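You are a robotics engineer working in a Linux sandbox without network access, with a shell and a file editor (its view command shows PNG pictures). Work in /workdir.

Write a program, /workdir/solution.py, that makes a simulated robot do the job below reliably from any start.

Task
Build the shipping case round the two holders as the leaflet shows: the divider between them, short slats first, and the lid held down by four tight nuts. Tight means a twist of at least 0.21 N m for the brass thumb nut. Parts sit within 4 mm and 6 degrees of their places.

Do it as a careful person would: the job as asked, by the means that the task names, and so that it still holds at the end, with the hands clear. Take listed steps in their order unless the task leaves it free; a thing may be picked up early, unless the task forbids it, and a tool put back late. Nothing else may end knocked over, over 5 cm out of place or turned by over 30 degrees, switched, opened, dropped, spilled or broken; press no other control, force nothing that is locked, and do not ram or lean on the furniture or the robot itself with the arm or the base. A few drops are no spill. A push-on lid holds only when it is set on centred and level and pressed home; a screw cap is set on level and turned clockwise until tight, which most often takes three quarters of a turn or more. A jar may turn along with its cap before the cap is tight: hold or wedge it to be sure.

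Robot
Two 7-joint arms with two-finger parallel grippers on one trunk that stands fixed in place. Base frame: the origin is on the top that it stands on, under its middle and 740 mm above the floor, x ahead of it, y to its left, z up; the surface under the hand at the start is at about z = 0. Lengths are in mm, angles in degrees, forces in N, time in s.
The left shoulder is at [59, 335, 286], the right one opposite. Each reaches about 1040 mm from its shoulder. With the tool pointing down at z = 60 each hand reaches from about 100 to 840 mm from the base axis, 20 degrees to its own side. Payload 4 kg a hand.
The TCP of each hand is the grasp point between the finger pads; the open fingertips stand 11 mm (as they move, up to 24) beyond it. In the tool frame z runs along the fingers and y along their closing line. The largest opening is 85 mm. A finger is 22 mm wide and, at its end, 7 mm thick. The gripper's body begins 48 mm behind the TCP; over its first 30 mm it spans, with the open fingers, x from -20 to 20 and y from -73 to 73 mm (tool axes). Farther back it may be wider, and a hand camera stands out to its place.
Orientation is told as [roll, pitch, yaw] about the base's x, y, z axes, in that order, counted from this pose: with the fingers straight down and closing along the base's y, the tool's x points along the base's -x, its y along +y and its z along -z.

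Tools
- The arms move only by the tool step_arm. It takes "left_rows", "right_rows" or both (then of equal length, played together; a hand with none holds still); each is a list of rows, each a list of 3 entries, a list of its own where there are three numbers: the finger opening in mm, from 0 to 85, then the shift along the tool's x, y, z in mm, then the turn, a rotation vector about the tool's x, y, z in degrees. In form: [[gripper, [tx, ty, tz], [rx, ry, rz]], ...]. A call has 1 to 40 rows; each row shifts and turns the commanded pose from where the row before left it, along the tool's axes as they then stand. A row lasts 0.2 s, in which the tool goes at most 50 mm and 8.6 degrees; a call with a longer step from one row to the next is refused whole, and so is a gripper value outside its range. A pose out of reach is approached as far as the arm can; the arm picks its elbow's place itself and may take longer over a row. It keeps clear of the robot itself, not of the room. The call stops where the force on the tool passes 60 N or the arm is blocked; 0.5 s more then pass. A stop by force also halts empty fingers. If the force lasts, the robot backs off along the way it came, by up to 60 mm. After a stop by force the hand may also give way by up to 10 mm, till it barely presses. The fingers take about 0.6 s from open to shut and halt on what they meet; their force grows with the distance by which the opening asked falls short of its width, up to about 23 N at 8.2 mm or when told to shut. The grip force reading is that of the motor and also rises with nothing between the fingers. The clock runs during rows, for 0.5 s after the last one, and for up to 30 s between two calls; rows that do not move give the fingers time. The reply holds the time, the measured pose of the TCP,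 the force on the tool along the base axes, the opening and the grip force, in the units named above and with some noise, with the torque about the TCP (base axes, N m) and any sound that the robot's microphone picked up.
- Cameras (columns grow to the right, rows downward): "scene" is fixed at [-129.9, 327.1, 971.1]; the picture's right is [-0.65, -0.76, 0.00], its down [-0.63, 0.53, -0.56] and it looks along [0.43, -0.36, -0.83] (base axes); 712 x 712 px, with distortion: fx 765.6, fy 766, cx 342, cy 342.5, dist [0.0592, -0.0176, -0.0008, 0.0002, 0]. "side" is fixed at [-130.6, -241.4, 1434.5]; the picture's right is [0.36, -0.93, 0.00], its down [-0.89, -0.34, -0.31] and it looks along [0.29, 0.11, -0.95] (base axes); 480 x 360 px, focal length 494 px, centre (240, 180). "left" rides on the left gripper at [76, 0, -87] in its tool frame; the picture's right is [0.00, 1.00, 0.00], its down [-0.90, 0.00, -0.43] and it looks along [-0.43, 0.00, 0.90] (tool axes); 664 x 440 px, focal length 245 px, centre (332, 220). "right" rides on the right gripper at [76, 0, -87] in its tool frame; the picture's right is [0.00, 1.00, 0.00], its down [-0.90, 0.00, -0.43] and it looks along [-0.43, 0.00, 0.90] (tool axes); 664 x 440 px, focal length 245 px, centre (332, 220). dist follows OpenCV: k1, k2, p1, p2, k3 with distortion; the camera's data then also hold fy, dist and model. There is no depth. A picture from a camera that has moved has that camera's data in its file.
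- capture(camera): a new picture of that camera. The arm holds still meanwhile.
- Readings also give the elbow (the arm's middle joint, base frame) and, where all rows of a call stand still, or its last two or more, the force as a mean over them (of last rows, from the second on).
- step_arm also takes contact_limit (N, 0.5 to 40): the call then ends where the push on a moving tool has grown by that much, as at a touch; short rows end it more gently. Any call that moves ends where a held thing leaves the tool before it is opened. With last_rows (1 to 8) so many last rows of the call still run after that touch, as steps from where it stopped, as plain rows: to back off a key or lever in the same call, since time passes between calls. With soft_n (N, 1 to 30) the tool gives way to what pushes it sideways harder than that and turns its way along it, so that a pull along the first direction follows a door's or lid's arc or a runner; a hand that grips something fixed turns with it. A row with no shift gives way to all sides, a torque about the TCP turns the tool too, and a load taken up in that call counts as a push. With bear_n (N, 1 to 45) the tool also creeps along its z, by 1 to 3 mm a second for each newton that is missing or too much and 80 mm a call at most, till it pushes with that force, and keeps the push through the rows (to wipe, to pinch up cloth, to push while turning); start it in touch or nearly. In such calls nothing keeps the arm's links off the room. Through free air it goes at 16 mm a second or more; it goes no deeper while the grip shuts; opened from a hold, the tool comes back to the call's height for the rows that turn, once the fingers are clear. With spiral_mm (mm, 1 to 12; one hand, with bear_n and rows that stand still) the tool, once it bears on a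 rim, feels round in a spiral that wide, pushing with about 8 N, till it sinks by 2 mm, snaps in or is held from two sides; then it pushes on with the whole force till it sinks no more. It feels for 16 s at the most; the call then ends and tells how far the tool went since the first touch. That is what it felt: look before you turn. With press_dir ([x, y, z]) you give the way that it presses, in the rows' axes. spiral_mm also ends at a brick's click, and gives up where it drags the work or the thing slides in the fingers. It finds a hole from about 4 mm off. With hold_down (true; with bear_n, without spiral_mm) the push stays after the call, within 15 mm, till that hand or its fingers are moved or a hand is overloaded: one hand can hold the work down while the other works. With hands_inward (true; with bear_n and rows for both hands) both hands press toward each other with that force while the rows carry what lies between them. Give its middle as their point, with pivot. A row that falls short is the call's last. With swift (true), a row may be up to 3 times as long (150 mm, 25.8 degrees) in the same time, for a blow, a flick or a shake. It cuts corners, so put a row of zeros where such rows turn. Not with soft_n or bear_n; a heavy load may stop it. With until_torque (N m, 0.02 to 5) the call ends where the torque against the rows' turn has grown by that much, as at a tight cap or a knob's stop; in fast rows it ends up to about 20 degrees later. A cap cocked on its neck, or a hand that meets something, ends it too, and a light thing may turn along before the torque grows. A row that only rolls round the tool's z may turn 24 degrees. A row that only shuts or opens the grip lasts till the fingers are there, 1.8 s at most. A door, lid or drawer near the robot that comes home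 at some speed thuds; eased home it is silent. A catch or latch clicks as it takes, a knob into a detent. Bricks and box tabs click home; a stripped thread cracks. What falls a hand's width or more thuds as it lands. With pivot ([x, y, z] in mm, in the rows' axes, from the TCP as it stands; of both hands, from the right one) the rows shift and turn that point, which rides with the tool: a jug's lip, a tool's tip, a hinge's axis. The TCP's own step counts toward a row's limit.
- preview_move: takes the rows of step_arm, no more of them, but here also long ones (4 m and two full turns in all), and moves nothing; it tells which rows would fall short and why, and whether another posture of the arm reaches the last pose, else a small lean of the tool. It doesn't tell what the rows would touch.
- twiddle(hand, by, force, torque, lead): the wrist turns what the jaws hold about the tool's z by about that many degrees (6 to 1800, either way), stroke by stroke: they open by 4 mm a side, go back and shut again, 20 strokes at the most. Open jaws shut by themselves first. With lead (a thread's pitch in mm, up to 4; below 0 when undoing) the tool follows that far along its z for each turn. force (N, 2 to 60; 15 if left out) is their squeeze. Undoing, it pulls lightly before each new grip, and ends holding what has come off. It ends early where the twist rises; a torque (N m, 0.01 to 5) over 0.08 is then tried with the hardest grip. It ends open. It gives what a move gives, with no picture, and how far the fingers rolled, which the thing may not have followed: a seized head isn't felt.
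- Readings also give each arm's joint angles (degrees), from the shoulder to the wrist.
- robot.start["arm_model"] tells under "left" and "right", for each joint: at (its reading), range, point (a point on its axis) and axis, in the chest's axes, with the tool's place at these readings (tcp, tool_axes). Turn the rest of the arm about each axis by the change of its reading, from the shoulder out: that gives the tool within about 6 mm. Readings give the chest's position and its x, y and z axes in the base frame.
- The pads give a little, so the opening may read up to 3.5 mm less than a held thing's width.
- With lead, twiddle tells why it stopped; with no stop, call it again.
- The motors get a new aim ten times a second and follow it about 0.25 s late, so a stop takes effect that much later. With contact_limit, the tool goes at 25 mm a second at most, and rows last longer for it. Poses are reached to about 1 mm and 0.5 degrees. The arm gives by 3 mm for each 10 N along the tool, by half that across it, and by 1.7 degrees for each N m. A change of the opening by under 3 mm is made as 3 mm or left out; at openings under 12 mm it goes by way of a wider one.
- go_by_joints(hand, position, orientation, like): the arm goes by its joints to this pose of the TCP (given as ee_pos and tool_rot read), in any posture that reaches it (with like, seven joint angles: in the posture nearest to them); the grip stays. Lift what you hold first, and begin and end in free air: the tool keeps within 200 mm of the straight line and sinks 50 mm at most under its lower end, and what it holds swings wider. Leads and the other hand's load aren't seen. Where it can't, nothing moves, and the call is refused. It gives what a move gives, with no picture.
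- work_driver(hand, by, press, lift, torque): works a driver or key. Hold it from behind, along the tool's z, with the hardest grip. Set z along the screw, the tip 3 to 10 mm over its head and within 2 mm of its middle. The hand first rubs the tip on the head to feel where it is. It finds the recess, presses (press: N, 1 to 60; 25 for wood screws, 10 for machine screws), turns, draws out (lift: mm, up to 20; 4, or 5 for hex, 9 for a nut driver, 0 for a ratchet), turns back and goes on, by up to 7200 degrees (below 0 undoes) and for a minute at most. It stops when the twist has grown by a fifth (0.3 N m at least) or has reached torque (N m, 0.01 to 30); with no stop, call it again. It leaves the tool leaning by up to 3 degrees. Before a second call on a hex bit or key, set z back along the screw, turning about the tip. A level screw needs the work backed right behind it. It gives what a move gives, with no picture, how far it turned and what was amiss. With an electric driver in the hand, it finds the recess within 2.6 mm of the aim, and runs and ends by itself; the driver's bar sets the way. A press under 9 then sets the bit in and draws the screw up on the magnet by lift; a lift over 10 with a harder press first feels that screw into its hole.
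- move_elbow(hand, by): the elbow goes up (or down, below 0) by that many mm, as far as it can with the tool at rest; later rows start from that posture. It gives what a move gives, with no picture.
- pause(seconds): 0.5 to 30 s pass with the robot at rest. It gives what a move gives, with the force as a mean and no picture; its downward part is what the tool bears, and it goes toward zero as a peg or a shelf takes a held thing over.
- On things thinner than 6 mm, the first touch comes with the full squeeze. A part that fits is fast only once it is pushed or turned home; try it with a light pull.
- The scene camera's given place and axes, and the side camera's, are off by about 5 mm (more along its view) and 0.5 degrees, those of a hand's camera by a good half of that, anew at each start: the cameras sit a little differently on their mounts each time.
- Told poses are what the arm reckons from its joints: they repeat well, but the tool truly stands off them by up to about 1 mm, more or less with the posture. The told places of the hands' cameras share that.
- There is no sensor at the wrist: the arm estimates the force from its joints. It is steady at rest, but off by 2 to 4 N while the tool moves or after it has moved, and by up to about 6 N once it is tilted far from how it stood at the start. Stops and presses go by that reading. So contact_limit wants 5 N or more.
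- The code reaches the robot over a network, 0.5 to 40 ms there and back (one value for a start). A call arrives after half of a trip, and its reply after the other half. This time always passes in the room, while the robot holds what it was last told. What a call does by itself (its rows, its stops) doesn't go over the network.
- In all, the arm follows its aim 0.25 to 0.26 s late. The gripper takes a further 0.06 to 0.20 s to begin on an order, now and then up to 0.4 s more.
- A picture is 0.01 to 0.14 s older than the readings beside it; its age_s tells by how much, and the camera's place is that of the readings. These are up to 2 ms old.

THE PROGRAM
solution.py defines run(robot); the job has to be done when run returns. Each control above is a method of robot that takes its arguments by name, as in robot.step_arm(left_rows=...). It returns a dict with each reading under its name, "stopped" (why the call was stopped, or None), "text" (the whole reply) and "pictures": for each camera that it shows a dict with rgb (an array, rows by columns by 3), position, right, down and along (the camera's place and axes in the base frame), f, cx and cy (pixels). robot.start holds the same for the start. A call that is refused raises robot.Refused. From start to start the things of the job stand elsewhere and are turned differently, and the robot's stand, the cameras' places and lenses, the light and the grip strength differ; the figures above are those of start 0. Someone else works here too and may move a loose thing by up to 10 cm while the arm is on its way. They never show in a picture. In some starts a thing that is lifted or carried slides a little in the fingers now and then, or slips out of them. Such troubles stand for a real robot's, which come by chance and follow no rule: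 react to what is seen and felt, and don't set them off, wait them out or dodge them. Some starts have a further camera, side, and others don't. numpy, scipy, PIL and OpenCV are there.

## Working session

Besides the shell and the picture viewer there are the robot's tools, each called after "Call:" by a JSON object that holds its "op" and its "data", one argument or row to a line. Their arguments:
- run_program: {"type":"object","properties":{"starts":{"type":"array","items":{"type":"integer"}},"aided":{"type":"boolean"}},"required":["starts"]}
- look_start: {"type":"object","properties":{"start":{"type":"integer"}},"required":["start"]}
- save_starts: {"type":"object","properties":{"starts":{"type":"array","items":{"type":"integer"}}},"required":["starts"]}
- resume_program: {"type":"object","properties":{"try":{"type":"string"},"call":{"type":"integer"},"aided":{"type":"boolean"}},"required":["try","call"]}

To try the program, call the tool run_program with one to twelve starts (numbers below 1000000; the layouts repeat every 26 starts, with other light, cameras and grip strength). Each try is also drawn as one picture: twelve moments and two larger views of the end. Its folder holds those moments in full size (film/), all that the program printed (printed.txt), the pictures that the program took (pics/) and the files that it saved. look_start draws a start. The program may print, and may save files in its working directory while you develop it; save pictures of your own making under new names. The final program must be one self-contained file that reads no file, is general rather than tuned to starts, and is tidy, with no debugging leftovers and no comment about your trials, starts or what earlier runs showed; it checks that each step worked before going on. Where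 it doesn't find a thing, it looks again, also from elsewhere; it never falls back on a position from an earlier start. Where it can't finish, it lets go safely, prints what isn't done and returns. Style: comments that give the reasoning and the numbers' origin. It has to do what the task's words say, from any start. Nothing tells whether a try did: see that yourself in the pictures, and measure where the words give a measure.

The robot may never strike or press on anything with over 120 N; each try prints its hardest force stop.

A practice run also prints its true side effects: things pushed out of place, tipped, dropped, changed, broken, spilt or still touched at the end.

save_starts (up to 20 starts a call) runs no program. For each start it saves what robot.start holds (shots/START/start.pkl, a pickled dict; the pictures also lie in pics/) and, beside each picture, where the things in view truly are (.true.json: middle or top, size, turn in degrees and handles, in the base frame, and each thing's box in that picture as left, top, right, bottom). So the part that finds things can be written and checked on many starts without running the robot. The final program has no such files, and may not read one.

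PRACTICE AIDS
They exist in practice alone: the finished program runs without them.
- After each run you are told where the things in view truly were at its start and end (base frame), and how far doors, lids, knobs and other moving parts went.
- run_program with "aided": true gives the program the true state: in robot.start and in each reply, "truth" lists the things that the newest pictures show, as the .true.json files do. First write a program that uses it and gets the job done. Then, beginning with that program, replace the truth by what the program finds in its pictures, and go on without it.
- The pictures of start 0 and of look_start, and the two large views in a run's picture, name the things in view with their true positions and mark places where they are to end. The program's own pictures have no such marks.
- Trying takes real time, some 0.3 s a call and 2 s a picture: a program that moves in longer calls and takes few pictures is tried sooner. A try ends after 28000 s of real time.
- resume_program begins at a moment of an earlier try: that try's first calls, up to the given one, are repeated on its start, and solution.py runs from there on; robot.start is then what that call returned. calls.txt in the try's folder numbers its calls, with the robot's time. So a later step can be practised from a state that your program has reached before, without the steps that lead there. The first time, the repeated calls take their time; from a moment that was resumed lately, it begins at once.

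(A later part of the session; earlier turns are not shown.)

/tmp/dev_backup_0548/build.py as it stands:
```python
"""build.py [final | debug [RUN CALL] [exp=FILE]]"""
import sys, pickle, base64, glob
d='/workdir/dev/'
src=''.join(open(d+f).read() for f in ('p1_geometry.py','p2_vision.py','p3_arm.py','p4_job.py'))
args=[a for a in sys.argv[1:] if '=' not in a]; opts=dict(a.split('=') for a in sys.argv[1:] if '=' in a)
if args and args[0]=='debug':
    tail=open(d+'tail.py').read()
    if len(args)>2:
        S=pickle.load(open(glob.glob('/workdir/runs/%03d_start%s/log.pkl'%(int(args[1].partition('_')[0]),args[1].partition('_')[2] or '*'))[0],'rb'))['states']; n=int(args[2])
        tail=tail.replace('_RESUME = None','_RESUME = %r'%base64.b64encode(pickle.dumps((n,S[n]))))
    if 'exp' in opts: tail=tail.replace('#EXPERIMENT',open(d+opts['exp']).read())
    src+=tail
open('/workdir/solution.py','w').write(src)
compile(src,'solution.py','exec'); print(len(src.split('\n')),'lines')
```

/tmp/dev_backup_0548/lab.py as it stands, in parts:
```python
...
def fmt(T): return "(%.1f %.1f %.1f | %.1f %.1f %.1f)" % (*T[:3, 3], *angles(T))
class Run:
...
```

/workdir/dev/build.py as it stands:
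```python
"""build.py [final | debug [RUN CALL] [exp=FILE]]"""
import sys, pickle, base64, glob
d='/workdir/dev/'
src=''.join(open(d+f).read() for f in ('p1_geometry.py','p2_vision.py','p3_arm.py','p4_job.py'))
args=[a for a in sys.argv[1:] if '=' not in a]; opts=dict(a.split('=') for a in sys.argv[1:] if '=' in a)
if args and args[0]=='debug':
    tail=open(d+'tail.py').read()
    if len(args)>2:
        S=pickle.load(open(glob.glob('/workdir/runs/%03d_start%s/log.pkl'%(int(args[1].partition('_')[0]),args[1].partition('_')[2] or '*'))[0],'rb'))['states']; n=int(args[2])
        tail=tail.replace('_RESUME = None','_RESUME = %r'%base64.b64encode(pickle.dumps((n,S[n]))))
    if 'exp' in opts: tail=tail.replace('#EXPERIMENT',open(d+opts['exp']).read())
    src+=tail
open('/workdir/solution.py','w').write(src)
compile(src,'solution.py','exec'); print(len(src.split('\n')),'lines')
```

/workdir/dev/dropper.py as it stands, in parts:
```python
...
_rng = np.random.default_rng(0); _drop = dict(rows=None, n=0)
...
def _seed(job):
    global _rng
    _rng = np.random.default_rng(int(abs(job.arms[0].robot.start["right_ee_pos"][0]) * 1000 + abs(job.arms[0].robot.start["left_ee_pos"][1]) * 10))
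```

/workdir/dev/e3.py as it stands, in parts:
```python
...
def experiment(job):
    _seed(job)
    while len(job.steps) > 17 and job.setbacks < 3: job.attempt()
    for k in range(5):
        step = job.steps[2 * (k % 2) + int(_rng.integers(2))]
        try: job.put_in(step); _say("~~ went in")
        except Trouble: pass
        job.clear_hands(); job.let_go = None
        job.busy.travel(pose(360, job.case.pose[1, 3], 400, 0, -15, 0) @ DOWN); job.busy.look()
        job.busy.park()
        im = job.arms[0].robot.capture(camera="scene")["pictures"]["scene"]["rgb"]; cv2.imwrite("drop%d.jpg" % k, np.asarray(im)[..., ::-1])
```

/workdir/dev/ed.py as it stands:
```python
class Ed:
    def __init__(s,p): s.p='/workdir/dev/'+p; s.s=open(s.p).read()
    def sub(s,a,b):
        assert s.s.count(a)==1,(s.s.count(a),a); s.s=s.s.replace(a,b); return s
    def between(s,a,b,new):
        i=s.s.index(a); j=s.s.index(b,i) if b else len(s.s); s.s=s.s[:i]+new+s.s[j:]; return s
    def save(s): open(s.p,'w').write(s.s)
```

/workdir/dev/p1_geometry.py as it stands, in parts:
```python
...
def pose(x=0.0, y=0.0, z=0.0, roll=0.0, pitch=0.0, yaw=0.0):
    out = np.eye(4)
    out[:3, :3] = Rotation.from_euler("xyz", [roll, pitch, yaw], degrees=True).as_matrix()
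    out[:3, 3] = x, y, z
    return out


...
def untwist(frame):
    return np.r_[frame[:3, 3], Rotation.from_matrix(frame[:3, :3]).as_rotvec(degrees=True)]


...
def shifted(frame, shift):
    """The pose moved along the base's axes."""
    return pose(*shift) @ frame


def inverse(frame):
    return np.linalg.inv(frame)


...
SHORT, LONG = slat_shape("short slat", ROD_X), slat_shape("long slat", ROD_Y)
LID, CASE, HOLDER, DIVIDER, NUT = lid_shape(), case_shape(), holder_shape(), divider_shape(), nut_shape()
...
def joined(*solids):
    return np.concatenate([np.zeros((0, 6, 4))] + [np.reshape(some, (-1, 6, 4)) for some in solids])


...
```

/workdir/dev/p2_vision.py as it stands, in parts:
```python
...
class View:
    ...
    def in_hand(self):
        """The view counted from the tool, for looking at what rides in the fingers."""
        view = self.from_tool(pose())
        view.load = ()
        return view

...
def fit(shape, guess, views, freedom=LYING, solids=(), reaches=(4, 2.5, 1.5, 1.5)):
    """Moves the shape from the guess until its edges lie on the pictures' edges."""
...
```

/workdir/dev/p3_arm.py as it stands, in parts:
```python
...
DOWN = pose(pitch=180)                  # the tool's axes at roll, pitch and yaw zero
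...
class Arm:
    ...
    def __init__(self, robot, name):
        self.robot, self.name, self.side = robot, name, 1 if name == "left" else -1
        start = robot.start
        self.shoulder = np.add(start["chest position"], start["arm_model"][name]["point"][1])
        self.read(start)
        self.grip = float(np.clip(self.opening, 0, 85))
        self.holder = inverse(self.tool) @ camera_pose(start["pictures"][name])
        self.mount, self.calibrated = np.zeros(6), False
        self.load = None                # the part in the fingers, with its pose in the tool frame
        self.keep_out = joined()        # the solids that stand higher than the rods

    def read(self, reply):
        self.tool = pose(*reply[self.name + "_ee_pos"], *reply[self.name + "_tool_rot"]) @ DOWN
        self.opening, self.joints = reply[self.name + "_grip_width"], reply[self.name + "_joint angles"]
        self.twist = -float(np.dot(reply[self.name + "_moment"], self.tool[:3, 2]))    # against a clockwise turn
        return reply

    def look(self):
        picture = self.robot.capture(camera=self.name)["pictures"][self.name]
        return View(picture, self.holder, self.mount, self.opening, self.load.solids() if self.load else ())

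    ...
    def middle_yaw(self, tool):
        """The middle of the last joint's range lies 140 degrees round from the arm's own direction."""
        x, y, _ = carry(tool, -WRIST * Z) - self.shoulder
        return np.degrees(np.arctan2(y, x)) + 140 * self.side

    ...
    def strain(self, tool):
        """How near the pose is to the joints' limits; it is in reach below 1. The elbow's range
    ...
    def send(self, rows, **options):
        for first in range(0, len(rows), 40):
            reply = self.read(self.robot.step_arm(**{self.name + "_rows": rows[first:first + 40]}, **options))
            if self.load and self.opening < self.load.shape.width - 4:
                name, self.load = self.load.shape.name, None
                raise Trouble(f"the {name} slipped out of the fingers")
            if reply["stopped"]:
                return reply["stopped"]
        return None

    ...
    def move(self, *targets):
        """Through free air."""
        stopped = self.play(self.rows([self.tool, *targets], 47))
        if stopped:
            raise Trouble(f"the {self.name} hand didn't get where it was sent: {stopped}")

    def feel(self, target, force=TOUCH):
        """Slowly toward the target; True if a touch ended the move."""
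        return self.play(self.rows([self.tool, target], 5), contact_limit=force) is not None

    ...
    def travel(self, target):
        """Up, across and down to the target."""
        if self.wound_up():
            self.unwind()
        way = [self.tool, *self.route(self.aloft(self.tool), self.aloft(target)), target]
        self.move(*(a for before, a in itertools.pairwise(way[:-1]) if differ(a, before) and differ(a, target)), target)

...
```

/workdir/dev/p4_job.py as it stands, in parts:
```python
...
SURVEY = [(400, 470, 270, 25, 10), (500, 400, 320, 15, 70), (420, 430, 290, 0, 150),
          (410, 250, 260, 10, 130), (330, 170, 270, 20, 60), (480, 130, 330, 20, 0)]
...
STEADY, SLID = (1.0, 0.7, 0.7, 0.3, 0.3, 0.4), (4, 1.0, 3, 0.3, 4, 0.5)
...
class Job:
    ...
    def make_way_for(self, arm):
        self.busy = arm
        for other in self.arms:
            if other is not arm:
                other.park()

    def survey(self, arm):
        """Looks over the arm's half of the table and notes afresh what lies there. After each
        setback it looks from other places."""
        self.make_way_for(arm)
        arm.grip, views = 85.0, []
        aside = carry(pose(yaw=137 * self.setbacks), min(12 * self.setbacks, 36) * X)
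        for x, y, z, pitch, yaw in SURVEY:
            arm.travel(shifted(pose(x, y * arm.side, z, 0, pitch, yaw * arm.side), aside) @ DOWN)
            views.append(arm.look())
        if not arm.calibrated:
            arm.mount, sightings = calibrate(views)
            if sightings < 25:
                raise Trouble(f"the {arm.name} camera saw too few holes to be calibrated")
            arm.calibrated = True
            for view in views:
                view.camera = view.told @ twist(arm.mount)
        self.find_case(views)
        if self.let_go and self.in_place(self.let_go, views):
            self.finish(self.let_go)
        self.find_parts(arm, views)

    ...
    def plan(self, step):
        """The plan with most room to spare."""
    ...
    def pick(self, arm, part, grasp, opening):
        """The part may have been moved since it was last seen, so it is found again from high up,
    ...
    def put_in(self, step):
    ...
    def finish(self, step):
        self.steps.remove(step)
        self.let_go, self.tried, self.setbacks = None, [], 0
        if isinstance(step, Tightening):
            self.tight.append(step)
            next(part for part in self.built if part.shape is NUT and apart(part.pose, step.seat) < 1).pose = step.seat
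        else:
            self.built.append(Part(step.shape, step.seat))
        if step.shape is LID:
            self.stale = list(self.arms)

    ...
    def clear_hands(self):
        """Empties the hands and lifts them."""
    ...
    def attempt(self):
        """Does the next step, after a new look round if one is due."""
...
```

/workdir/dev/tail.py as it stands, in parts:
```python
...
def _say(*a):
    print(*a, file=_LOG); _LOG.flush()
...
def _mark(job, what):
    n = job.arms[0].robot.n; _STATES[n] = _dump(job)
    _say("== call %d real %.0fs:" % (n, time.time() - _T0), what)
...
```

```bash
cd /workdir && W=250 dev/lg 21_2 "slipped" 12 2 1 | grep -v "fit.* case"; grep -n "SLID\|TROUBLE" runs/017_start2/log.txt | head; tail -3 runs/017_start2/printed.txt; grep -h "~~ drop\|~~ went" runs/021_start{0,1,4}/log.txt; python3 - <<'E'
import cv2,numpy as np
ims=[cv2.imread(f'/workdir/runs/021_start{s}/drop4.jpg') for s in (0,1,4,2)]
ims=[im[60:660,30:700] for im in ims]
cv2.imwrite('/workdir/tmp/a.jpg',np.vstack([np.hstack(ims[:2]),np.hstack(ims[2:])]))
E
```

```text
   detect long slat 1.4s (304.4 375.9 -0.0 | 0.1 0.0 179.6)s1.00 (298.8 332.0 -0.2 | 0.1 -0.0 176.9)s1.00 (263.1 288.6 -0.2 | -0.0 0.0 1.0)s1.00 (299.4 476.5 -0.2 | -0.2 0.1 5.1)s1.00 (258.1 551.7 -0.1 | 0.2 -0.1 176.8)s1.00 (286.9 416.4 -0.0 | 0.1 -
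   detect short slat 1.0s
== call 29 real 101s: put_in, 24 steps left, next divider
#30 t83.5 left {14} [455.2, 350.5, 227.4] [-0.3, 0.3, 90.3] F [-0.3, 1.4, 0.6] w 25.9 g0 q [-23, 19, -26, 102, 9, 61, 84]  
   fit0 divider  [31] (455.5 351.1 5.8 | -0.0 -0.0 89.9) moved [0.1, -0.0, -0.2, -0.0, -0.0, -0.2] s1.00
#32 t84.3 left {1} [456.0, 350.7, 185.6] [0.4, -0.3, 89.7] F [-0.9, 0.8, -0.7] w 25.9 g0 q [-22, 22, -25, 105, 12, 55, 82]  
   fit1 divider  [33] (455.4 351.0 5.9 | 0.0 -0.1 89.9) moved [0.0, -0.0, -0.1, 0.0, -0.1, 0.0] s1.00
   fit2 divider  [31, 33] (455.4 351.3 5.7 | 0.0 -0.1 89.9) moved [0.5, 0.1, -0.3, 0.0, -0.1, 0.0] s1.00
#34 t86.9 left {10, cl8} [455.4, 351.2, 143.2] [-0.2, -0.2, 89.8] F [-0.6, 1.1, -0.7] w 25.9 g0 q [-20, 26, -24, 110, 14, 47, 80]  
   fit3 divider  [35, 33] (455.4 351.3 5.7 | 0.1 -0.2 89.9) moved [0.3, 0.1, -0.3, 0.1, -0.2, -0.0] s0.98
#36 t88.1 left {1} [455.4, 351.3, 143.3] [-0.2, -0.2, 89.8] F [-0.3, 1.2, -0.6] w 6.0 g36 q [-20, 26, -24, 110, 14, 47, 80]  
#37 t89.4 left {6} [455.5, 351.8, 287.0] [-0.3, -0.2, 89.8] F [0.2, 1.1, 0.6] w 0.0 g28 q [-24, 15, -26, 94, 7, 72, 86] stopped in row 5 (left hand): the held thing left the tool
!! TROUBLE the divider slipped out of the fingers
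#38 t90.5 left {1} [455.6, 351.7, 287.0] [-0.3, -0.2, 89.8] F [-0.2, 1.2, 0.8] w 10.1 g0 q [-24, 15, -26, 94, 7, 72, 86]  
== call 38 real 120s: survey, 24 steps left, next divider
22:!! TROUBLE the left hand didn't get where it was sent: out of reach
184:!! TROUBLE the holder doesn't go in
219:!! TROUBLE the holder isn't where it was
261:   SLID to (10.5 -26.0 151.7 | -176.1 -4.2 179.9) s0.91
295:   SLID to (-37.1 26.3 143.8 | 176.2 14.4 -179.9) s0.77
305:   SLID to (-35.6 26.2 145.0 | 176.2 13.7 -179.7) s0.95
329:   SLID to (-5.6 0.2 32.3 | 179.9 19.7 179.7) s0.98
342:   SLID to (-5.3 0.1 30.0 | 180.0 19.8 180.0) s0.82
609:   SLID to (-11.6 0.1 32.4 | -179.9 -35.7 -0.1) s0.88
615:   SLID to (-12.1 0.2 30.5 | -180.0 -32.8 -0.0) s0.94
Looking again: the holder doesn't go in.
Looking again: the holder isn't where it was.
end: real 1242 s, robot 776 s, 526 calls, 4 steps left
~~ dropping near (470.4 -21.2 259.6 | -0.1 20.0 -0.8)
~~ dropping near (340.5 -215.1 248.6 | -0.3 26.9 -13.2)
~~ dropping near (399.3 -44.8 255.0 | 0.2 0.1 -179.9)
~~ dropping near (373.8 -411.5 246.4 | 0.1 19.8 -2.2)
~~ dropping near (467.4 -133.8 215.0 | 0.3 20.0 90.0)
~~ dropping near (387.7 -577.2 245.4 | 0.1 -0.1 177.3)
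~~ dropping near (392.9 -4.7 316.2 | 0.1 19.9 90.3)
~~ dropping near (440.3 -212.8 198.4 | -0.0 20.0 0.0)
~~ dropping near (271.8 -155.2 248.0 | 0.0 26.6 -19.1)
~~ dropping near (360.3 4.4 253.2 | -0.1 19.8 -59.6)
~~ dropping near (387.5 88.6 256.7 | 0.2 19.8 -117.9)
~~ dropping near (416.3 -429.2 250.8 | -0.5 19.7 -8.9)
~~ dropping near (332.9 37.3 243.2 | 0.1 20.2 92.6)
~~ dropping near (409.9 -79.6 252.3 | -0.0 19.8 -61.2)
~~ dropping near (407.7 98.2 290.1 | 0.2 19.8 57.0)
~~ dropping near (343.9 95.6 248.9 | 0.2 20.1 -177.3)
~~ dropping near (364.5 8.5 251.3 | 0.1 19.9 -64.7)
~~ dropping near (355.8 -41.8 250.6 | 0.1 26.6 -49.6)
~~ dropping near (408.8 63.8 260.1 | 0.2 19.7 -143.9)
~~ dropping near (338.5 -499.1 248.0 | 0.0 19.9 -23.7)
~~ dropping near (359.2 149.2 264.1 | -0.0 20.3 20.3)
~~ dropping near (379.8 -163.4 219.3 | -0.1 20.2 -0.1)
~~ dropping near (373.9 47.7 291.7 | 0.3 20.0 54.6)
```

View /workdir/tmp/a.jpg

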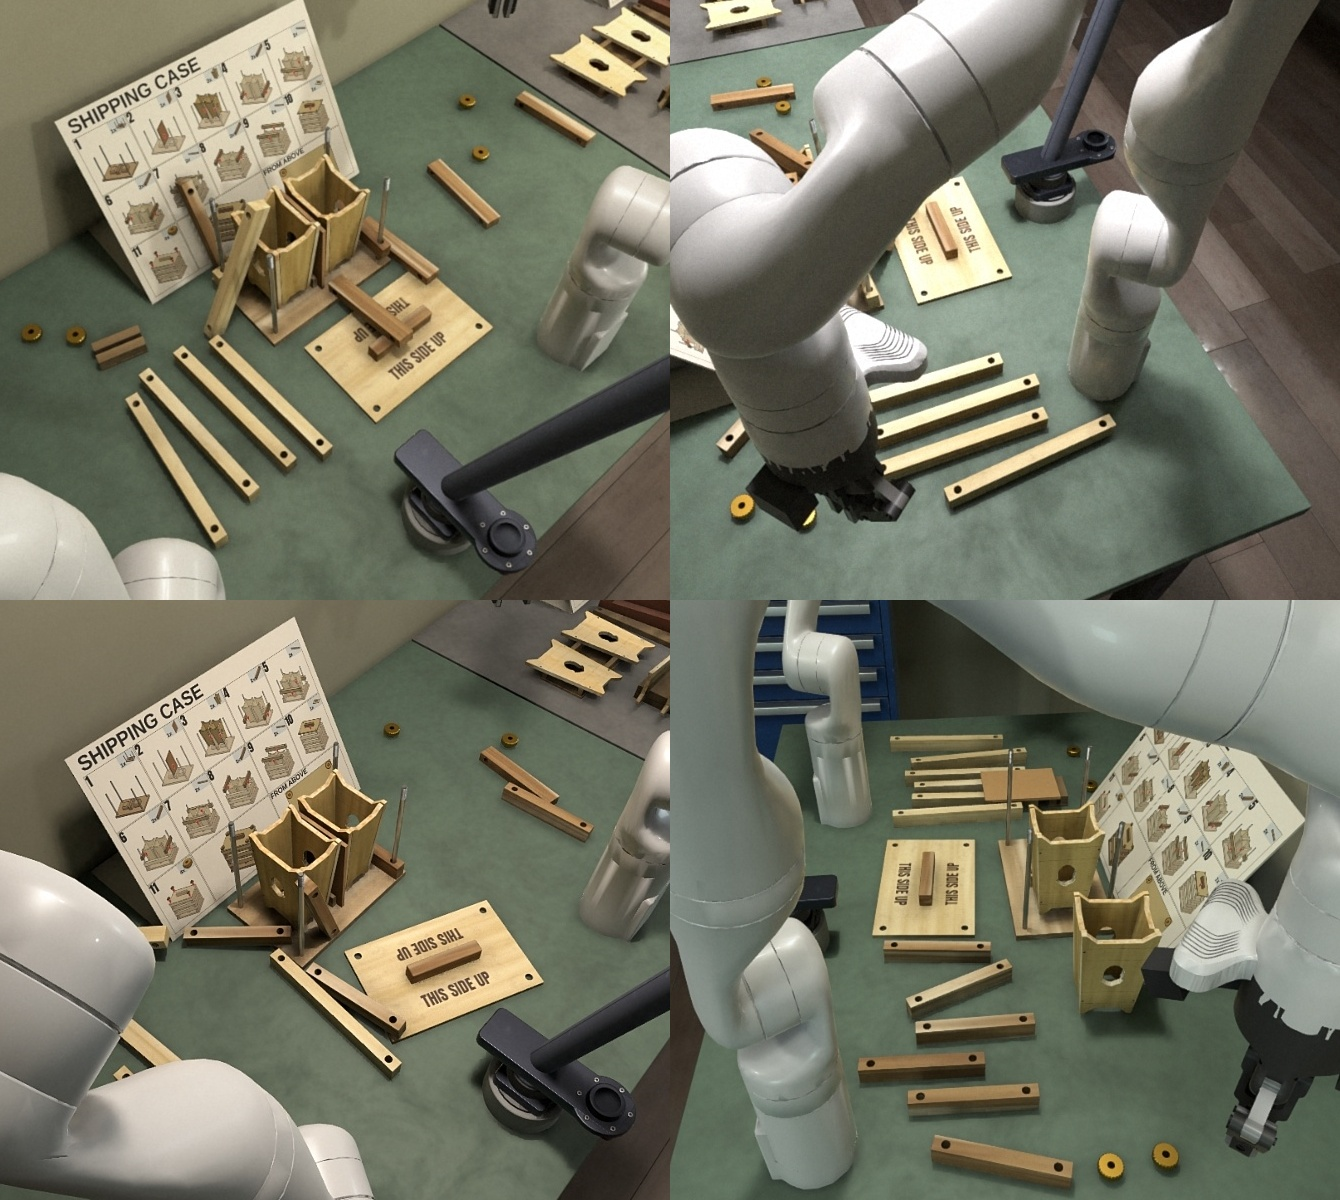

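```bash
cd /workdir && cat > dev/e4.py <<'E'
_grasps = grasps
def grasps(shape, awkward):
    deeper = {DIVIDER: 36, HOLDER: 22}.get(shape, 0)
    return [(g @ pose(z=deeper), c) for g, c in _grasps(shape, awkward)]
def slide(arm):
    v = arm.look().in_hand(); _quiet[0] += 1
    down = inverse(arm.tool)[:3, :3] @ -Z
    best = max((fit(arm.load.shape, shifted(arm.load.pose, d * down), [v], SLID, reaches=(7, 4, 2.5, 1.5, 1.5)) for d in range(0, 50, 6)), key=lambda p: p.support)
    _quiet[0] -= 1
    d = untwist(best.pose @ inverse(arm.load.pose)); _say("~~ slide", arm.load.shape.name, np.round(best.pose[:3, 3] - arm.load.pose[:3, 3], 1), "%.1f" % d[4], "s%.2f" % best.support)
    if best.support > 0.6: arm.load = best
def experiment(job):
    while job.stale:
        job.survey(job.stale[0]); job.stale.pop(0)
    shapes = [DIVIDER, HOLDER, HOLDER, LONG, SHORT]
    for k in range(26):
        if not shapes: break
        step = next(s for s in job.steps if s.shape is shapes[0]); job.tried = []
        try:
            arm, part, grasp, opening = job.plan(step)
            job.make_way_for(arm); job.pick(arm, part, grasp, opening)
            slide(arm); here = arm.tool
            arm.travel(shifted(here, (30, -100 * arm.side, 0))); slide(arm)
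            arm.travel(shifted(here, (0, 100 * arm.side, 0))); slide(arm)
            arm.travel(here); slide(arm)
            tool = job.taken_from @ inverse(arm.load.pose); arm.move(shifted(tool, 45 * Z))
            arm.feel(shifted(tool, -2 * Z)); arm.load = None; job.clear_hands(); job.loose.append(part)
        except Trouble:
            shapes.pop(0); job.clear_hands()
E
python3 dev/build.py debug exp=e4.py; python3 dev/lab.py 20_7 213:0 227:0 266:0 2>&1 | tail -2; python3 - <<'E'
exec(open('dev/lab.py').read().split("if __name__")[0])
R=Run('20_7')
for k,f in enumerate(R.fits):
    if f['views'] in([295],[306]) and f['in_hand'] and f['support']>.9: print(k,f['views'],fmt(f['pose']),f['support'])
E
```

```text
1483 lines
214 [295] (-6.3 -1.0 35.0 | -179.9 19.8 -179.9) 0.9615384615384616
218 [295] (-6.6 -1.0 36.0 | -179.9 18.9 -179.9) 0.9636363636363636
219 [295] (-6.8 -1.0 36.4 | -179.9 18.4 -179.9) 0.9038461538461539
223 [295] (-6.7 -1.0 37.7 | -179.9 18.0 -179.9) 0.9152542372881356
227 [295] (-6.3 -1.0 35.0 | -179.9 19.8 -179.9) 0.9615384615384616
229 [295] (-3.2 -0.9 36.5 | -179.9 19.1 -180.0) 0.926829268292683
232 [295] (-6.5 -0.9 36.8 | -179.9 18.7 -179.9) 0.9464285714285714
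238 [295] (3.7 -0.9 38.4 | -179.9 19.8 -179.9) 1.0
241 [295] (-6.2 -0.9 36.0 | -179.9 19.5 -179.9) 0.9655172413793104
242 [295] (3.7 -0.9 39.2 | -179.9 20.0 -179.9) 1.0
254 [306] (-6.4 -0.9 36.2 | -179.9 19.4 -180.0) 0.9166666666666666
256 [306] (-6.6 -0.9 36.5 | -179.9 19.0 -179.9) 0.9821428571428571
257 [306] (-6.5 -1.0 36.5 | -179.9 19.2 -179.9) 0.9230769230769231
261 [306] (-6.6 -1.0 38.3 | -179.9 18.1 -179.9) 0.9333333333333333
265 [306] (-6.3 -0.9 36.0 | -179.9 19.6 -180.0) 0.9824561403508771
270 [306] (-6.5 -0.9 37.7 | -179.9 18.6 -180.0) 0.9666666666666667
276 [306] (11.7 -0.9 41.9 | -179.9 19.8 -179.9) 0.9487179487179487
277 [306] (14.3 -0.9 43.0 | -179.9 19.1 -179.9) 0.9487179487179487
281 [306] (13.6 -0.9 43.4 | -179.9 19.3 -179.9) 0.9534883720930233
```

Call:
{"op": "run_program", "data": {
  "starts": [2,7,28,33]
}}

```text
start 2: the program ran to its end; ended at 599 s after 501 calls; force stops 0; side effects: none; picture: runs/022_start2/film.png
truly, at the start (base frame, mm): case floor middle [405.0, 90.0, 99.0], turned -90.0 degrees; short slat middle [210.0, -51.0, 14.0], turned -7.0 degrees; short slat middle [238.0, -124.0, 14.0], turned 22.0 degrees; long slat middle [264.0, 288.0, 14.0], turned 1.0 degrees; long slat middle [299.0, 331.0, 14.0], turned -3.0 degrees; short slat middle [252.0, -193.0, 14.0], turned 0.0 degrees; short slat middle [182.0, -244.0, 14.0], turned -2.0 degrees; long slat middle [305.0, 375.0, 14.0], turned 0.0 degrees; long slat middle [287.0, 416.0, 14.0], turned -1.0 degrees; short slat middle [241.0, -295.0, 14.0], turned -2.0 degrees; short slat middle [264.0, -373.0, 14.0], turned -17.0 degrees; long slat middle [300.0, 476.0, 14.0], turned 5.0 degrees; long slat middle [258.0, 551.0, 14.0], turned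 -3.0 degrees; waxed holder middle [430.0, -144.0, 79.0], turned -94.0 degrees; waxed holder middle [442.0, -270.0, 79.0], turned -99.0 degrees; card divider middle [456.0, 351.0, 76.0], turned -90.0 degrees
truly, at the end (base frame, mm): case floor middle [405.0, 90.0, 99.0], turned -90.0 degrees; short slat middle [210.0, -51.0, 14.0], turned -7.0 degrees; short slat middle [228.0, -111.0, 14.0], turned 5.0 degrees; long slat middle [264.0, 288.0, 14.0], turned 1.0 degrees; long slat middle [299.0, 331.0, 14.0], turned -3.0 degrees; short slat middle [104.0, -173.0, 14.0], turned 7.0 degrees; short slat middle [182.0, -244.0, 14.0], turned -2.0 degrees; long slat middle [305.0, 375.0, 14.0], turned 0.0 degrees; long slat middle [287.0, 416.0, 14.0], turned -1.0 degrees; short slat middle [241.0, -295.0, 14.0], turned -2.0 degrees; short slat middle [264.0, -373.0, 14.0], turned -17.0 degrees; long slat middle [300.0, 476.0, 14.0], turned 5.0 degrees; long slat middle [258.0, 551.0, 14.0], turned -3.0 degrees; waxed holder middle [427.0, -141.0, 79.0], turned -93.0 degrees; waxed holder middle [384.0, -218.0, 41.0], turned -115.0 degrees; card divider middle [455.0, 348.0, 76.0], turned -90.0 degrees
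end: real 859 s, robot 599 s, 501 calls, 24 steps left

start 7: the program ran to its end; ended at 578 s after 452 calls; force stops 0; side effects: none; picture: runs/022_start7/film.png
truly, at the start (base frame, mm): case floor middle [405.0, -60.0, 99.0], turned -90.0 degrees; short slat middle [226.0, -231.0, 14.0], turned 0.0 degrees; short slat middle [199.0, -289.0, 14.0], turned -2.0 degrees; long slat middle [268.0, 132.0, 14.0], turned 3.0 degrees; long slat middle [300.0, 174.0, 14.0], turned 0.0 degrees; short slat middle [214.0, -345.0, 14.0], turned -2.0 degrees; short slat middle [241.0, -400.0, 14.0], turned 3.0 degrees; long slat middle [268.0, 227.0, 14.0], turned -3.0 degrees; long slat middle [288.0, 276.0, 14.0], turned 0.0 degrees; short slat middle [213.0, -447.0, 14.0], turned 6.0 degrees; short slat middle [262.0, -533.0, 14.0], turned -2.0 degrees; long slat middle [280.0, 328.0, 14.0], turned 1.0 degrees; long slat middle [237.0, 389.0, 14.0], turned 11.0 degrees; waxed holder middle [404.0, -270.0, 79.0], turned -102.0 degrees; waxed holder middle [516.0, -396.0, 79.0], turned -115.0 degrees; card divider middle [459.0, 204.0, 76.0], turned -94.0 degrees
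truly, at the end (base frame, mm): case floor middle [405.0, -60.0, 99.0], turned -90.0 degrees; short slat middle [227.0, -231.0, 14.0], turned 2.0 degrees; short slat middle [199.0, -289.0, 14.0], turned -2.0 degrees; long slat middle [268.0, 132.0, 14.0], turned 3.0 degrees; long slat middle [300.0, 174.0, 14.0], turned 0.0 degrees; short slat middle [214.0, -345.0, 14.0], turned -2.0 degrees; short slat middle [241.0, -400.0, 14.0], turned 3.0 degrees; long slat middle [267.0, 199.0, 9.0], turned -1.0 degrees; long slat middle [289.0, 277.0, 14.0], turned 0.0 degrees; short slat middle [213.0, -447.0, 14.0], turned 6.0 degrees; short slat middle [262.0, -533.0, 14.0], turned -2.0 degrees; long slat middle [280.0, 328.0, 14.0], turned 1.0 degrees; long slat middle [237.0, 389.0, 14.0], turned 11.0 degrees; waxed holder middle [461.0, -420.0, 36.0], turned -86.0 degrees; waxed holder middle [599.0, -440.0, 41.0], turned -127.0 degrees; card divider middle [459.0, 206.0, 76.0], turned -94.0 degrees
end: real 800 s, robot 578 s, 452 calls, 24 steps left

start 28: the program ran to its end; ended at 274 s after 189 calls; force stops 0; side effects: none; picture: runs/022_start28/film.png
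truly, at the start (base frame, mm): case floor middle [405.0, 90.0, 99.0], turned -90.0 degrees; short slat middle [210.0, -51.0, 14.0], turned -7.0 degrees; short slat middle [238.0, -124.0, 14.0], turned 22.0 degrees; long slat middle [264.0, 288.0, 14.0], turned 1.0 degrees; long slat middle [299.0, 331.0, 14.0], turned -3.0 degrees; short slat middle [252.0, -193.0, 14.0], turned 0.0 degrees; short slat middle [182.0, -244.0, 14.0], turned -2.0 degrees; long slat middle [305.0, 375.0, 14.0], turned 0.0 degrees; long slat middle [287.0, 416.0, 14.0], turned -1.0 degrees; short slat middle [241.0, -295.0, 14.0], turned -2.0 degrees; short slat middle [264.0, -373.0, 14.0], turned -17.0 degrees; long slat middle [300.0, 476.0, 14.0], turned 5.0 degrees; long slat middle [258.0, 551.0, 14.0], turned -3.0 degrees; waxed holder middle [430.0, -144.0, 79.0], turned -94.0 degrees; waxed holder middle [442.0, -270.0, 79.0], turned -99.0 degrees; card divider middle [456.0, 351.0, 76.0], turned -90.0 degrees
truly, at the end (base frame, mm): case floor middle [405.0, 92.0, 99.0], turned -90.0 degrees; short slat middle [210.0, -55.0, 14.0], turned -13.0 degrees; short slat middle [238.0, -124.0, 14.0], turned 22.0 degrees; long slat middle [300.0, 106.0, 20.0], turned -53.0 degrees; long slat middle [299.0, 331.0, 14.0], turned -3.0 degrees; short slat middle [252.0, -193.0, 14.0], turned 0.0 degrees; short slat middle [182.0, -244.0, 14.0], turned -2.0 degrees; long slat middle [305.0, 375.0, 14.0], turned 0.0 degrees; long slat middle [287.0, 416.0, 14.0], turned -1.0 degrees; short slat middle [241.0, -295.0, 14.0], turned -2.0 degrees; short slat middle [264.0, -373.0, 14.0], turned -17.0 degrees; long slat middle [300.0, 476.0, 14.0], turned 5.0 degrees; long slat middle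 [258.0, 551.0, 14.0], turned -3.0 degrees; waxed holder middle [445.0, -191.0, 36.0], turned -89.0 degrees; waxed holder middle [445.0, -323.0, 79.0], turned -124.0 degrees; card divider middle [538.0, 349.0, 18.0], turned -93.0 degrees
end: real 385 s, robot 274 s, 189 calls, 24 steps left

start 33: the program ran to its end; ended at 566 s after 476 calls; force stops 0; side effects: none; picture: runs/022_start33/film.png
truly, at the start (base frame, mm): case floor middle [405.0, -60.0, 99.0], turned -90.0 degrees; short slat middle [226.0, -231.0, 14.0], turned 0.0 degrees; short slat middle [198.0, -290.0, 14.0], turned -2.0 degrees; long slat middle [268.0, 132.0, 14.0], turned 3.0 degrees; long slat middle [300.0, 174.0, 14.0], turned 0.0 degrees; short slat middle [214.0, -346.0, 14.0], turned -2.0 degrees; short slat middle [241.0, -400.0, 14.0], turned 3.0 degrees; long slat middle [268.0, 227.0, 14.0], turned -3.0 degrees; long slat middle [288.0, 276.0, 14.0], turned 0.0 degrees; short slat middle [212.0, -447.0, 14.0], turned 6.0 degrees; short slat middle [262.0, -533.0, 14.0], turned -2.0 degrees; long slat middle [280.0, 328.0, 14.0], turned 1.0 degrees; long slat middle [237.0, 389.0, 14.0], turned 11.0 degrees; waxed holder middle [404.0, -270.0, 79.0], turned -102.0 degrees; waxed holder middle [516.0, -396.0, 79.0], turned -115.0 degrees; card divider middle [459.0, 204.0, 76.0], turned -94.0 degrees
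truly, at the end (base frame, mm): case floor middle [405.0, -60.0, 99.0], turned -90.0 degrees; short slat middle [226.0, -231.0, 14.0], turned 0.0 degrees; short slat middle [198.0, -290.0, 14.0], turned -2.0 degrees; long slat middle [268.0, 132.0, 14.0], turned 3.0 degrees; long slat middle [300.0, 174.0, 14.0], turned 0.0 degrees; short slat middle [214.0, -346.0, 14.0], turned -2.0 degrees; short slat middle [241.0, -400.0, 14.0], turned 3.0 degrees; long slat middle [273.0, 233.0, 14.0], turned -3.0 degrees; long slat middle [297.0, 280.0, 14.0], turned 1.0 degrees; short slat middle [212.0, -447.0, 14.0], turned 6.0 degrees; short slat middle [262.0, -533.0, 14.0], turned -2.0 degrees; long slat middle [280.0, 328.0, 14.0], turned 1.0 degrees; long slat middle [237.0, 389.0, 14.0], turned 11.0 degrees; waxed holder middle [404.0, -270.0, 79.0], turned -102.0 degrees; waxed holder middle [516.0, -396.0, 79.0], turned -115.0 degrees; card divider middle [459.0, 203.0, 76.0], turned -93.0 degrees
end: real 820 s, robot 566 s, 476 calls, 24 steps left
```

```bash
cd /workdir && for s in 2 7 28 33; do echo "--- $s"; python3 - $s <<'E'
import re,sys
L=open(f'/workdir/runs/022_start{sys.argv[1]}/log.txt').read().split('\n')
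n=0;last=''
for i,l in enumerate(L):
    if l.startswith('#'): last=l
    if l.startswith('~~ slide'):
        n+=1
        v=[float(x) for x in re.search(r'\[(.*)\]',l).group(1).split()]
        if max(map(abs,v))>3.5: print(n//4,n%4,l[9:])
    if 'TROUBLE' in l: print(n//4,n%4,l[11:],'|',re.sub(r' F .* w ',' w ',re.sub(r' q \[[^]]*\]','',last))[:190])
print(n,'looks')
E
done
```

```text
--- 2
2 0 the divider isn't where it was | #70 t120.4 r1.1 step_arm left {'left_rows': 3} [452.9, 348.4, 149.8] [-0.2, -0.2, 89.8] w 25.9 g0  
6 2 holder [0.1 0.3 7.2] 0.1 s0.91
8 1 holder [-0.  -0.1  6.3] 0.2 s0.88
13 0 the holder isn't where it was | #286 t360.4 r1.8 step_arm right {'right_rows': 3} [436.1, -301.7, 160.5] [-3.8, 0.2, 169.3] w 28.3 g0  
20 0 holder [0.6 0.1 4.4] 0.0 s0.84
21 2 holder [0.5 0.2 5.6] 0.5 s0.65
23 1 holder [-0.3  0.3  4.5] -0.4 s0.81
96 looks
--- 7
1 0 the divider isn't where it was | #49 t84.1 r1.3 step_arm left {'left_rows': 3} [461.3, 206.0, 148.9] [0.1, -0.2, 85.5] w 26.0 g0  
4 3 holder [0.4 0.  4. ] 0.1 s0.86
13 0 holder [-0.6  0.   4.8] 0.4 s0.86
14 2 holder [-0.1  0.2  3.6] -0.0 s0.89
16 3 holder [-0.1 -0.2  4. ] 0.0 s0.81
17 1 holder [0.1 0.2 5.3] 0.2 s0.67
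18 1 holder [-0.   0.1 11.8] -0.2 s0.69
18 1 the holder slipped out of the fingers | #388 t490.4 r0.9 step_arm right {'right_rows': 6} [411.0, -306.1, 338.0] [3.7, 0.0, -16.0] w 0.0 g29 stopped in row 1 (right hand): the held thing left the tool; the commanded pose is now th
18 1 the holder isn't where it was | #390 t497.6 r3.6 step_arm right {'right_rows': 28} [503.2, -427.2, 243.0] [-3.8, 0.2, 154.9] w 28.0 g0  
19 1 the long slat slipped out of the fingers | #420 t535.6 r2.2 step_arm left {'left_rows': 7} [272.5, 226.5, 217.6] [0.2, 19.4, -3.1] w 0.0 g29 stopped in row 6 (left hand): the held thing left the tool; the commanded pose is now the me
19 2 short slat [-1.2  0.2  6.2] 0.3 s0.91
20 1 the short slat slipped out of the fingers | #450 t575.4 r1.5 step_arm right {'right_rows': 7} [232.3, -231.5, 188.6] [-0.1, 19.4, 0.5] w 0.0 g29 stopped in row 6 (right hand): the held thing left the tool; the commanded pose is now th
81 looks
--- 28
2 3 divider [-3.5  0.3  4.5] -1.6 s1.00
3 0 the divider isn't where it was | #87 t137.1 r1.1 step_arm left {'left_rows': 1} [454.8, 353.0, 240.9] [0.9, -0.4, 90.6] w 25.8 g0  
3 2 holder [0.  0.6 5.2] 0.3 s0.71
4 3 holder [ 4.8  1.3 30.7] 0.8 s0.33
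5 0 holder [ 4.5  1.1 16.9] 1.1 s0.36
5 0 the holder isn't where it was | #129 t184.3 r1.6 step_arm right {'right_rows': 1} [438.6, -306.1, 241.6] [-3.7, -0.2, 170.4] w 28.1 g0  
5 1 the holder slipped out of the fingers | #140 t198.7 r2.5 step_arm right {'right_rows': 4} [456.1, -79.4, 335.6] [3.5, 0.1, -4.4] w 0.0 g33 stopped in row 4 (right hand): the held thing left the tool; the commanded pose is now the 
5 3 the long slat slipped out of the fingers | #155 t216.9 r2.6 step_arm left {'left_rows': 14} [367.1, 224.7, 250.2] [-0.4, 20.0, 0.7] w 0.0 g34 stopped in row 6 (left hand): the held thing left the tool; the commanded pose is now the m
6 3 the short slat slipped out of the fingers | #187 t272.4 r2.7 step_arm right {'right_rows': 7} [203.8, -50.3, 150.3] [-0.1, 19.8, 173.5] w 0.0 g34 stopped in row 5 (right hand): the held thing left the tool; the commanded pose is now t
27 looks
--- 33
1 0 the divider isn't where it was | #49 t85.2 r1.4 step_arm left {'left_rows': 3} [461.5, 202.2, 149.3] [0.2, -0.2, 86.6] w 26.1 g0  
1 0 no holder can be had | #51 t86.4 r1.1 step_arm left {'left_rows': 3} [461.1, 203.3, 242.1] [0.1, 0.1, 86.5] w 26.1 g0  
1 0 no holder can be had | #51 t86.4 r1.1 step_arm left {'left_rows': 3} [461.1, 203.3, 242.1] [0.1, 0.1, 86.5] w 26.1 g0  
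92 looks
```

```bash
cd /workdir && python3 - <<'E'
exec(open('dev/ed.py').read())
Ed('p3_arm.py').sub('''        self.keep_out = joined()  ''','''        self.slipped_at = None          # where a part fell from them during this step
        self.keep_out = joined()  ''').sub('''                name, self.load = self.load.shape.name, None
''','''                name, self.load, self.slipped_at = self.load.shape.name, None, self.tool[:2, 3]
''').save()
Ed('p4_job.py').sub('''        for x, y, z, pitch, yaw in SURVEY:
            arm.travel(shifted(pose(x, y * arm.side, z, 0, pitch, yaw * arm.side), aside) @ DOWN)
            views.append(arm.look())
''','''        tools = [pose(x, y * arm.side, z, 0, pitch, yaw * arm.side) @ DOWN for x, y, z, pitch, yaw in SURVEY]
        if arm.slipped_at is not None:  # and from all round the place where something fell
            spot = pose(np.clip(arm.slipped_at[0], 340, 440), np.clip(arm.slipped_at[1], -520, 520), 310)
            middle = arm.middle_yaw(spot @ DOWN)
            tools += [spot @ pose(yaw=middle - turn * arm.side) @ pose(x=-90) @ DOWN for turn in range(150, -151, -60)]
        for tool in (shifted(tool, aside) for tool in tools):
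            if arm.strain(tool) < 1:
                arm.travel(tool)
                views.append(arm.look())
''').sub('''        self.let_go, self.tried, self.setbacks = None, [], 0
''','''        self.let_go, self.tried, self.setbacks = None, [], 0
        for arm in self.arms:
            arm.slipped_at = None
''').save()
E
cat dev/dropper.py > dev/e3.py; cat >> dev/e3.py <<'E'
_mode = dict(on=False)
def DROP(shape, n): return int(_rng.choice([4, 5, 6, *_rng.integers(8, 34, 3)])) if _mode["on"] else None
def experiment(job):
    _seed(job)
    def drop(step):
        _mode["on"] = True
        try: job.put_in(step); _say("~~ went in"); job.finish(step)
        except Trouble: pass
        _mode["on"] = False
        job.clear_hands(); job.let_go = None; job.tried = []
        try: job.survey(job.busy)
        except Trouble: pass
        _mark(job, "surveyed")
        for arm in job.arms: arm.slipped_at = None
    while len(job.steps) > 23 and job.setbacks < 3: job.attempt()
    if _rng.random() < 0.75:
        drop(job.steps[0])
        if _rng.random() < 0.5: drop(job.steps[1])
    else:
        job.attempt(); job.attempt()
    slats = [s for s in job.steps if s.shape in (SHORT, LONG)]
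    for k in range(4): drop(slats[2 * (k % 2) + int(_rng.integers(2))])
E
python3 dev/build.py debug exp=e3.py; python3 -c "
import cv2; print(cv2.__version__, cv2.createLineSegmentDetector())"
python3 - <<'E'
exec(open('dev/lab.py').read().split("if __name__")[0])
import collections
S=collections.defaultdict(list)
for s in (10,11,12,13,14,15,16):
    for f in Run('20_%d'%s).fits:
        if f['in_hand'] and tuple(f['a'][0])==STEADY: S[f['shape']].append(f['support'])
for k,v in S.items(): print(k,len(v),np.percentile(v,[0,5,10,25,50,75]).round(2))
E
```

```text
1508 lines
4.12.0 < cv2.LineSegmentDetector 0x7f0b84c58c10>
divider 28 [0.73 0.76 0.8  0.84 0.88 0.93]
holder 56 [0.69 0.74 0.78 0.81 0.88 0.92]
short slat 126 [0.71 0.77 0.81 0.87 0.92 0.96]
long slat 120 [0.7  0.91 0.92 0.96 0.99 1.  ]
lid 18 [0.84 0.84 0.85 0.88 0.91 0.95]
nut 72 [0.8  0.82 0.85 0.9  0.94 0.96]
```

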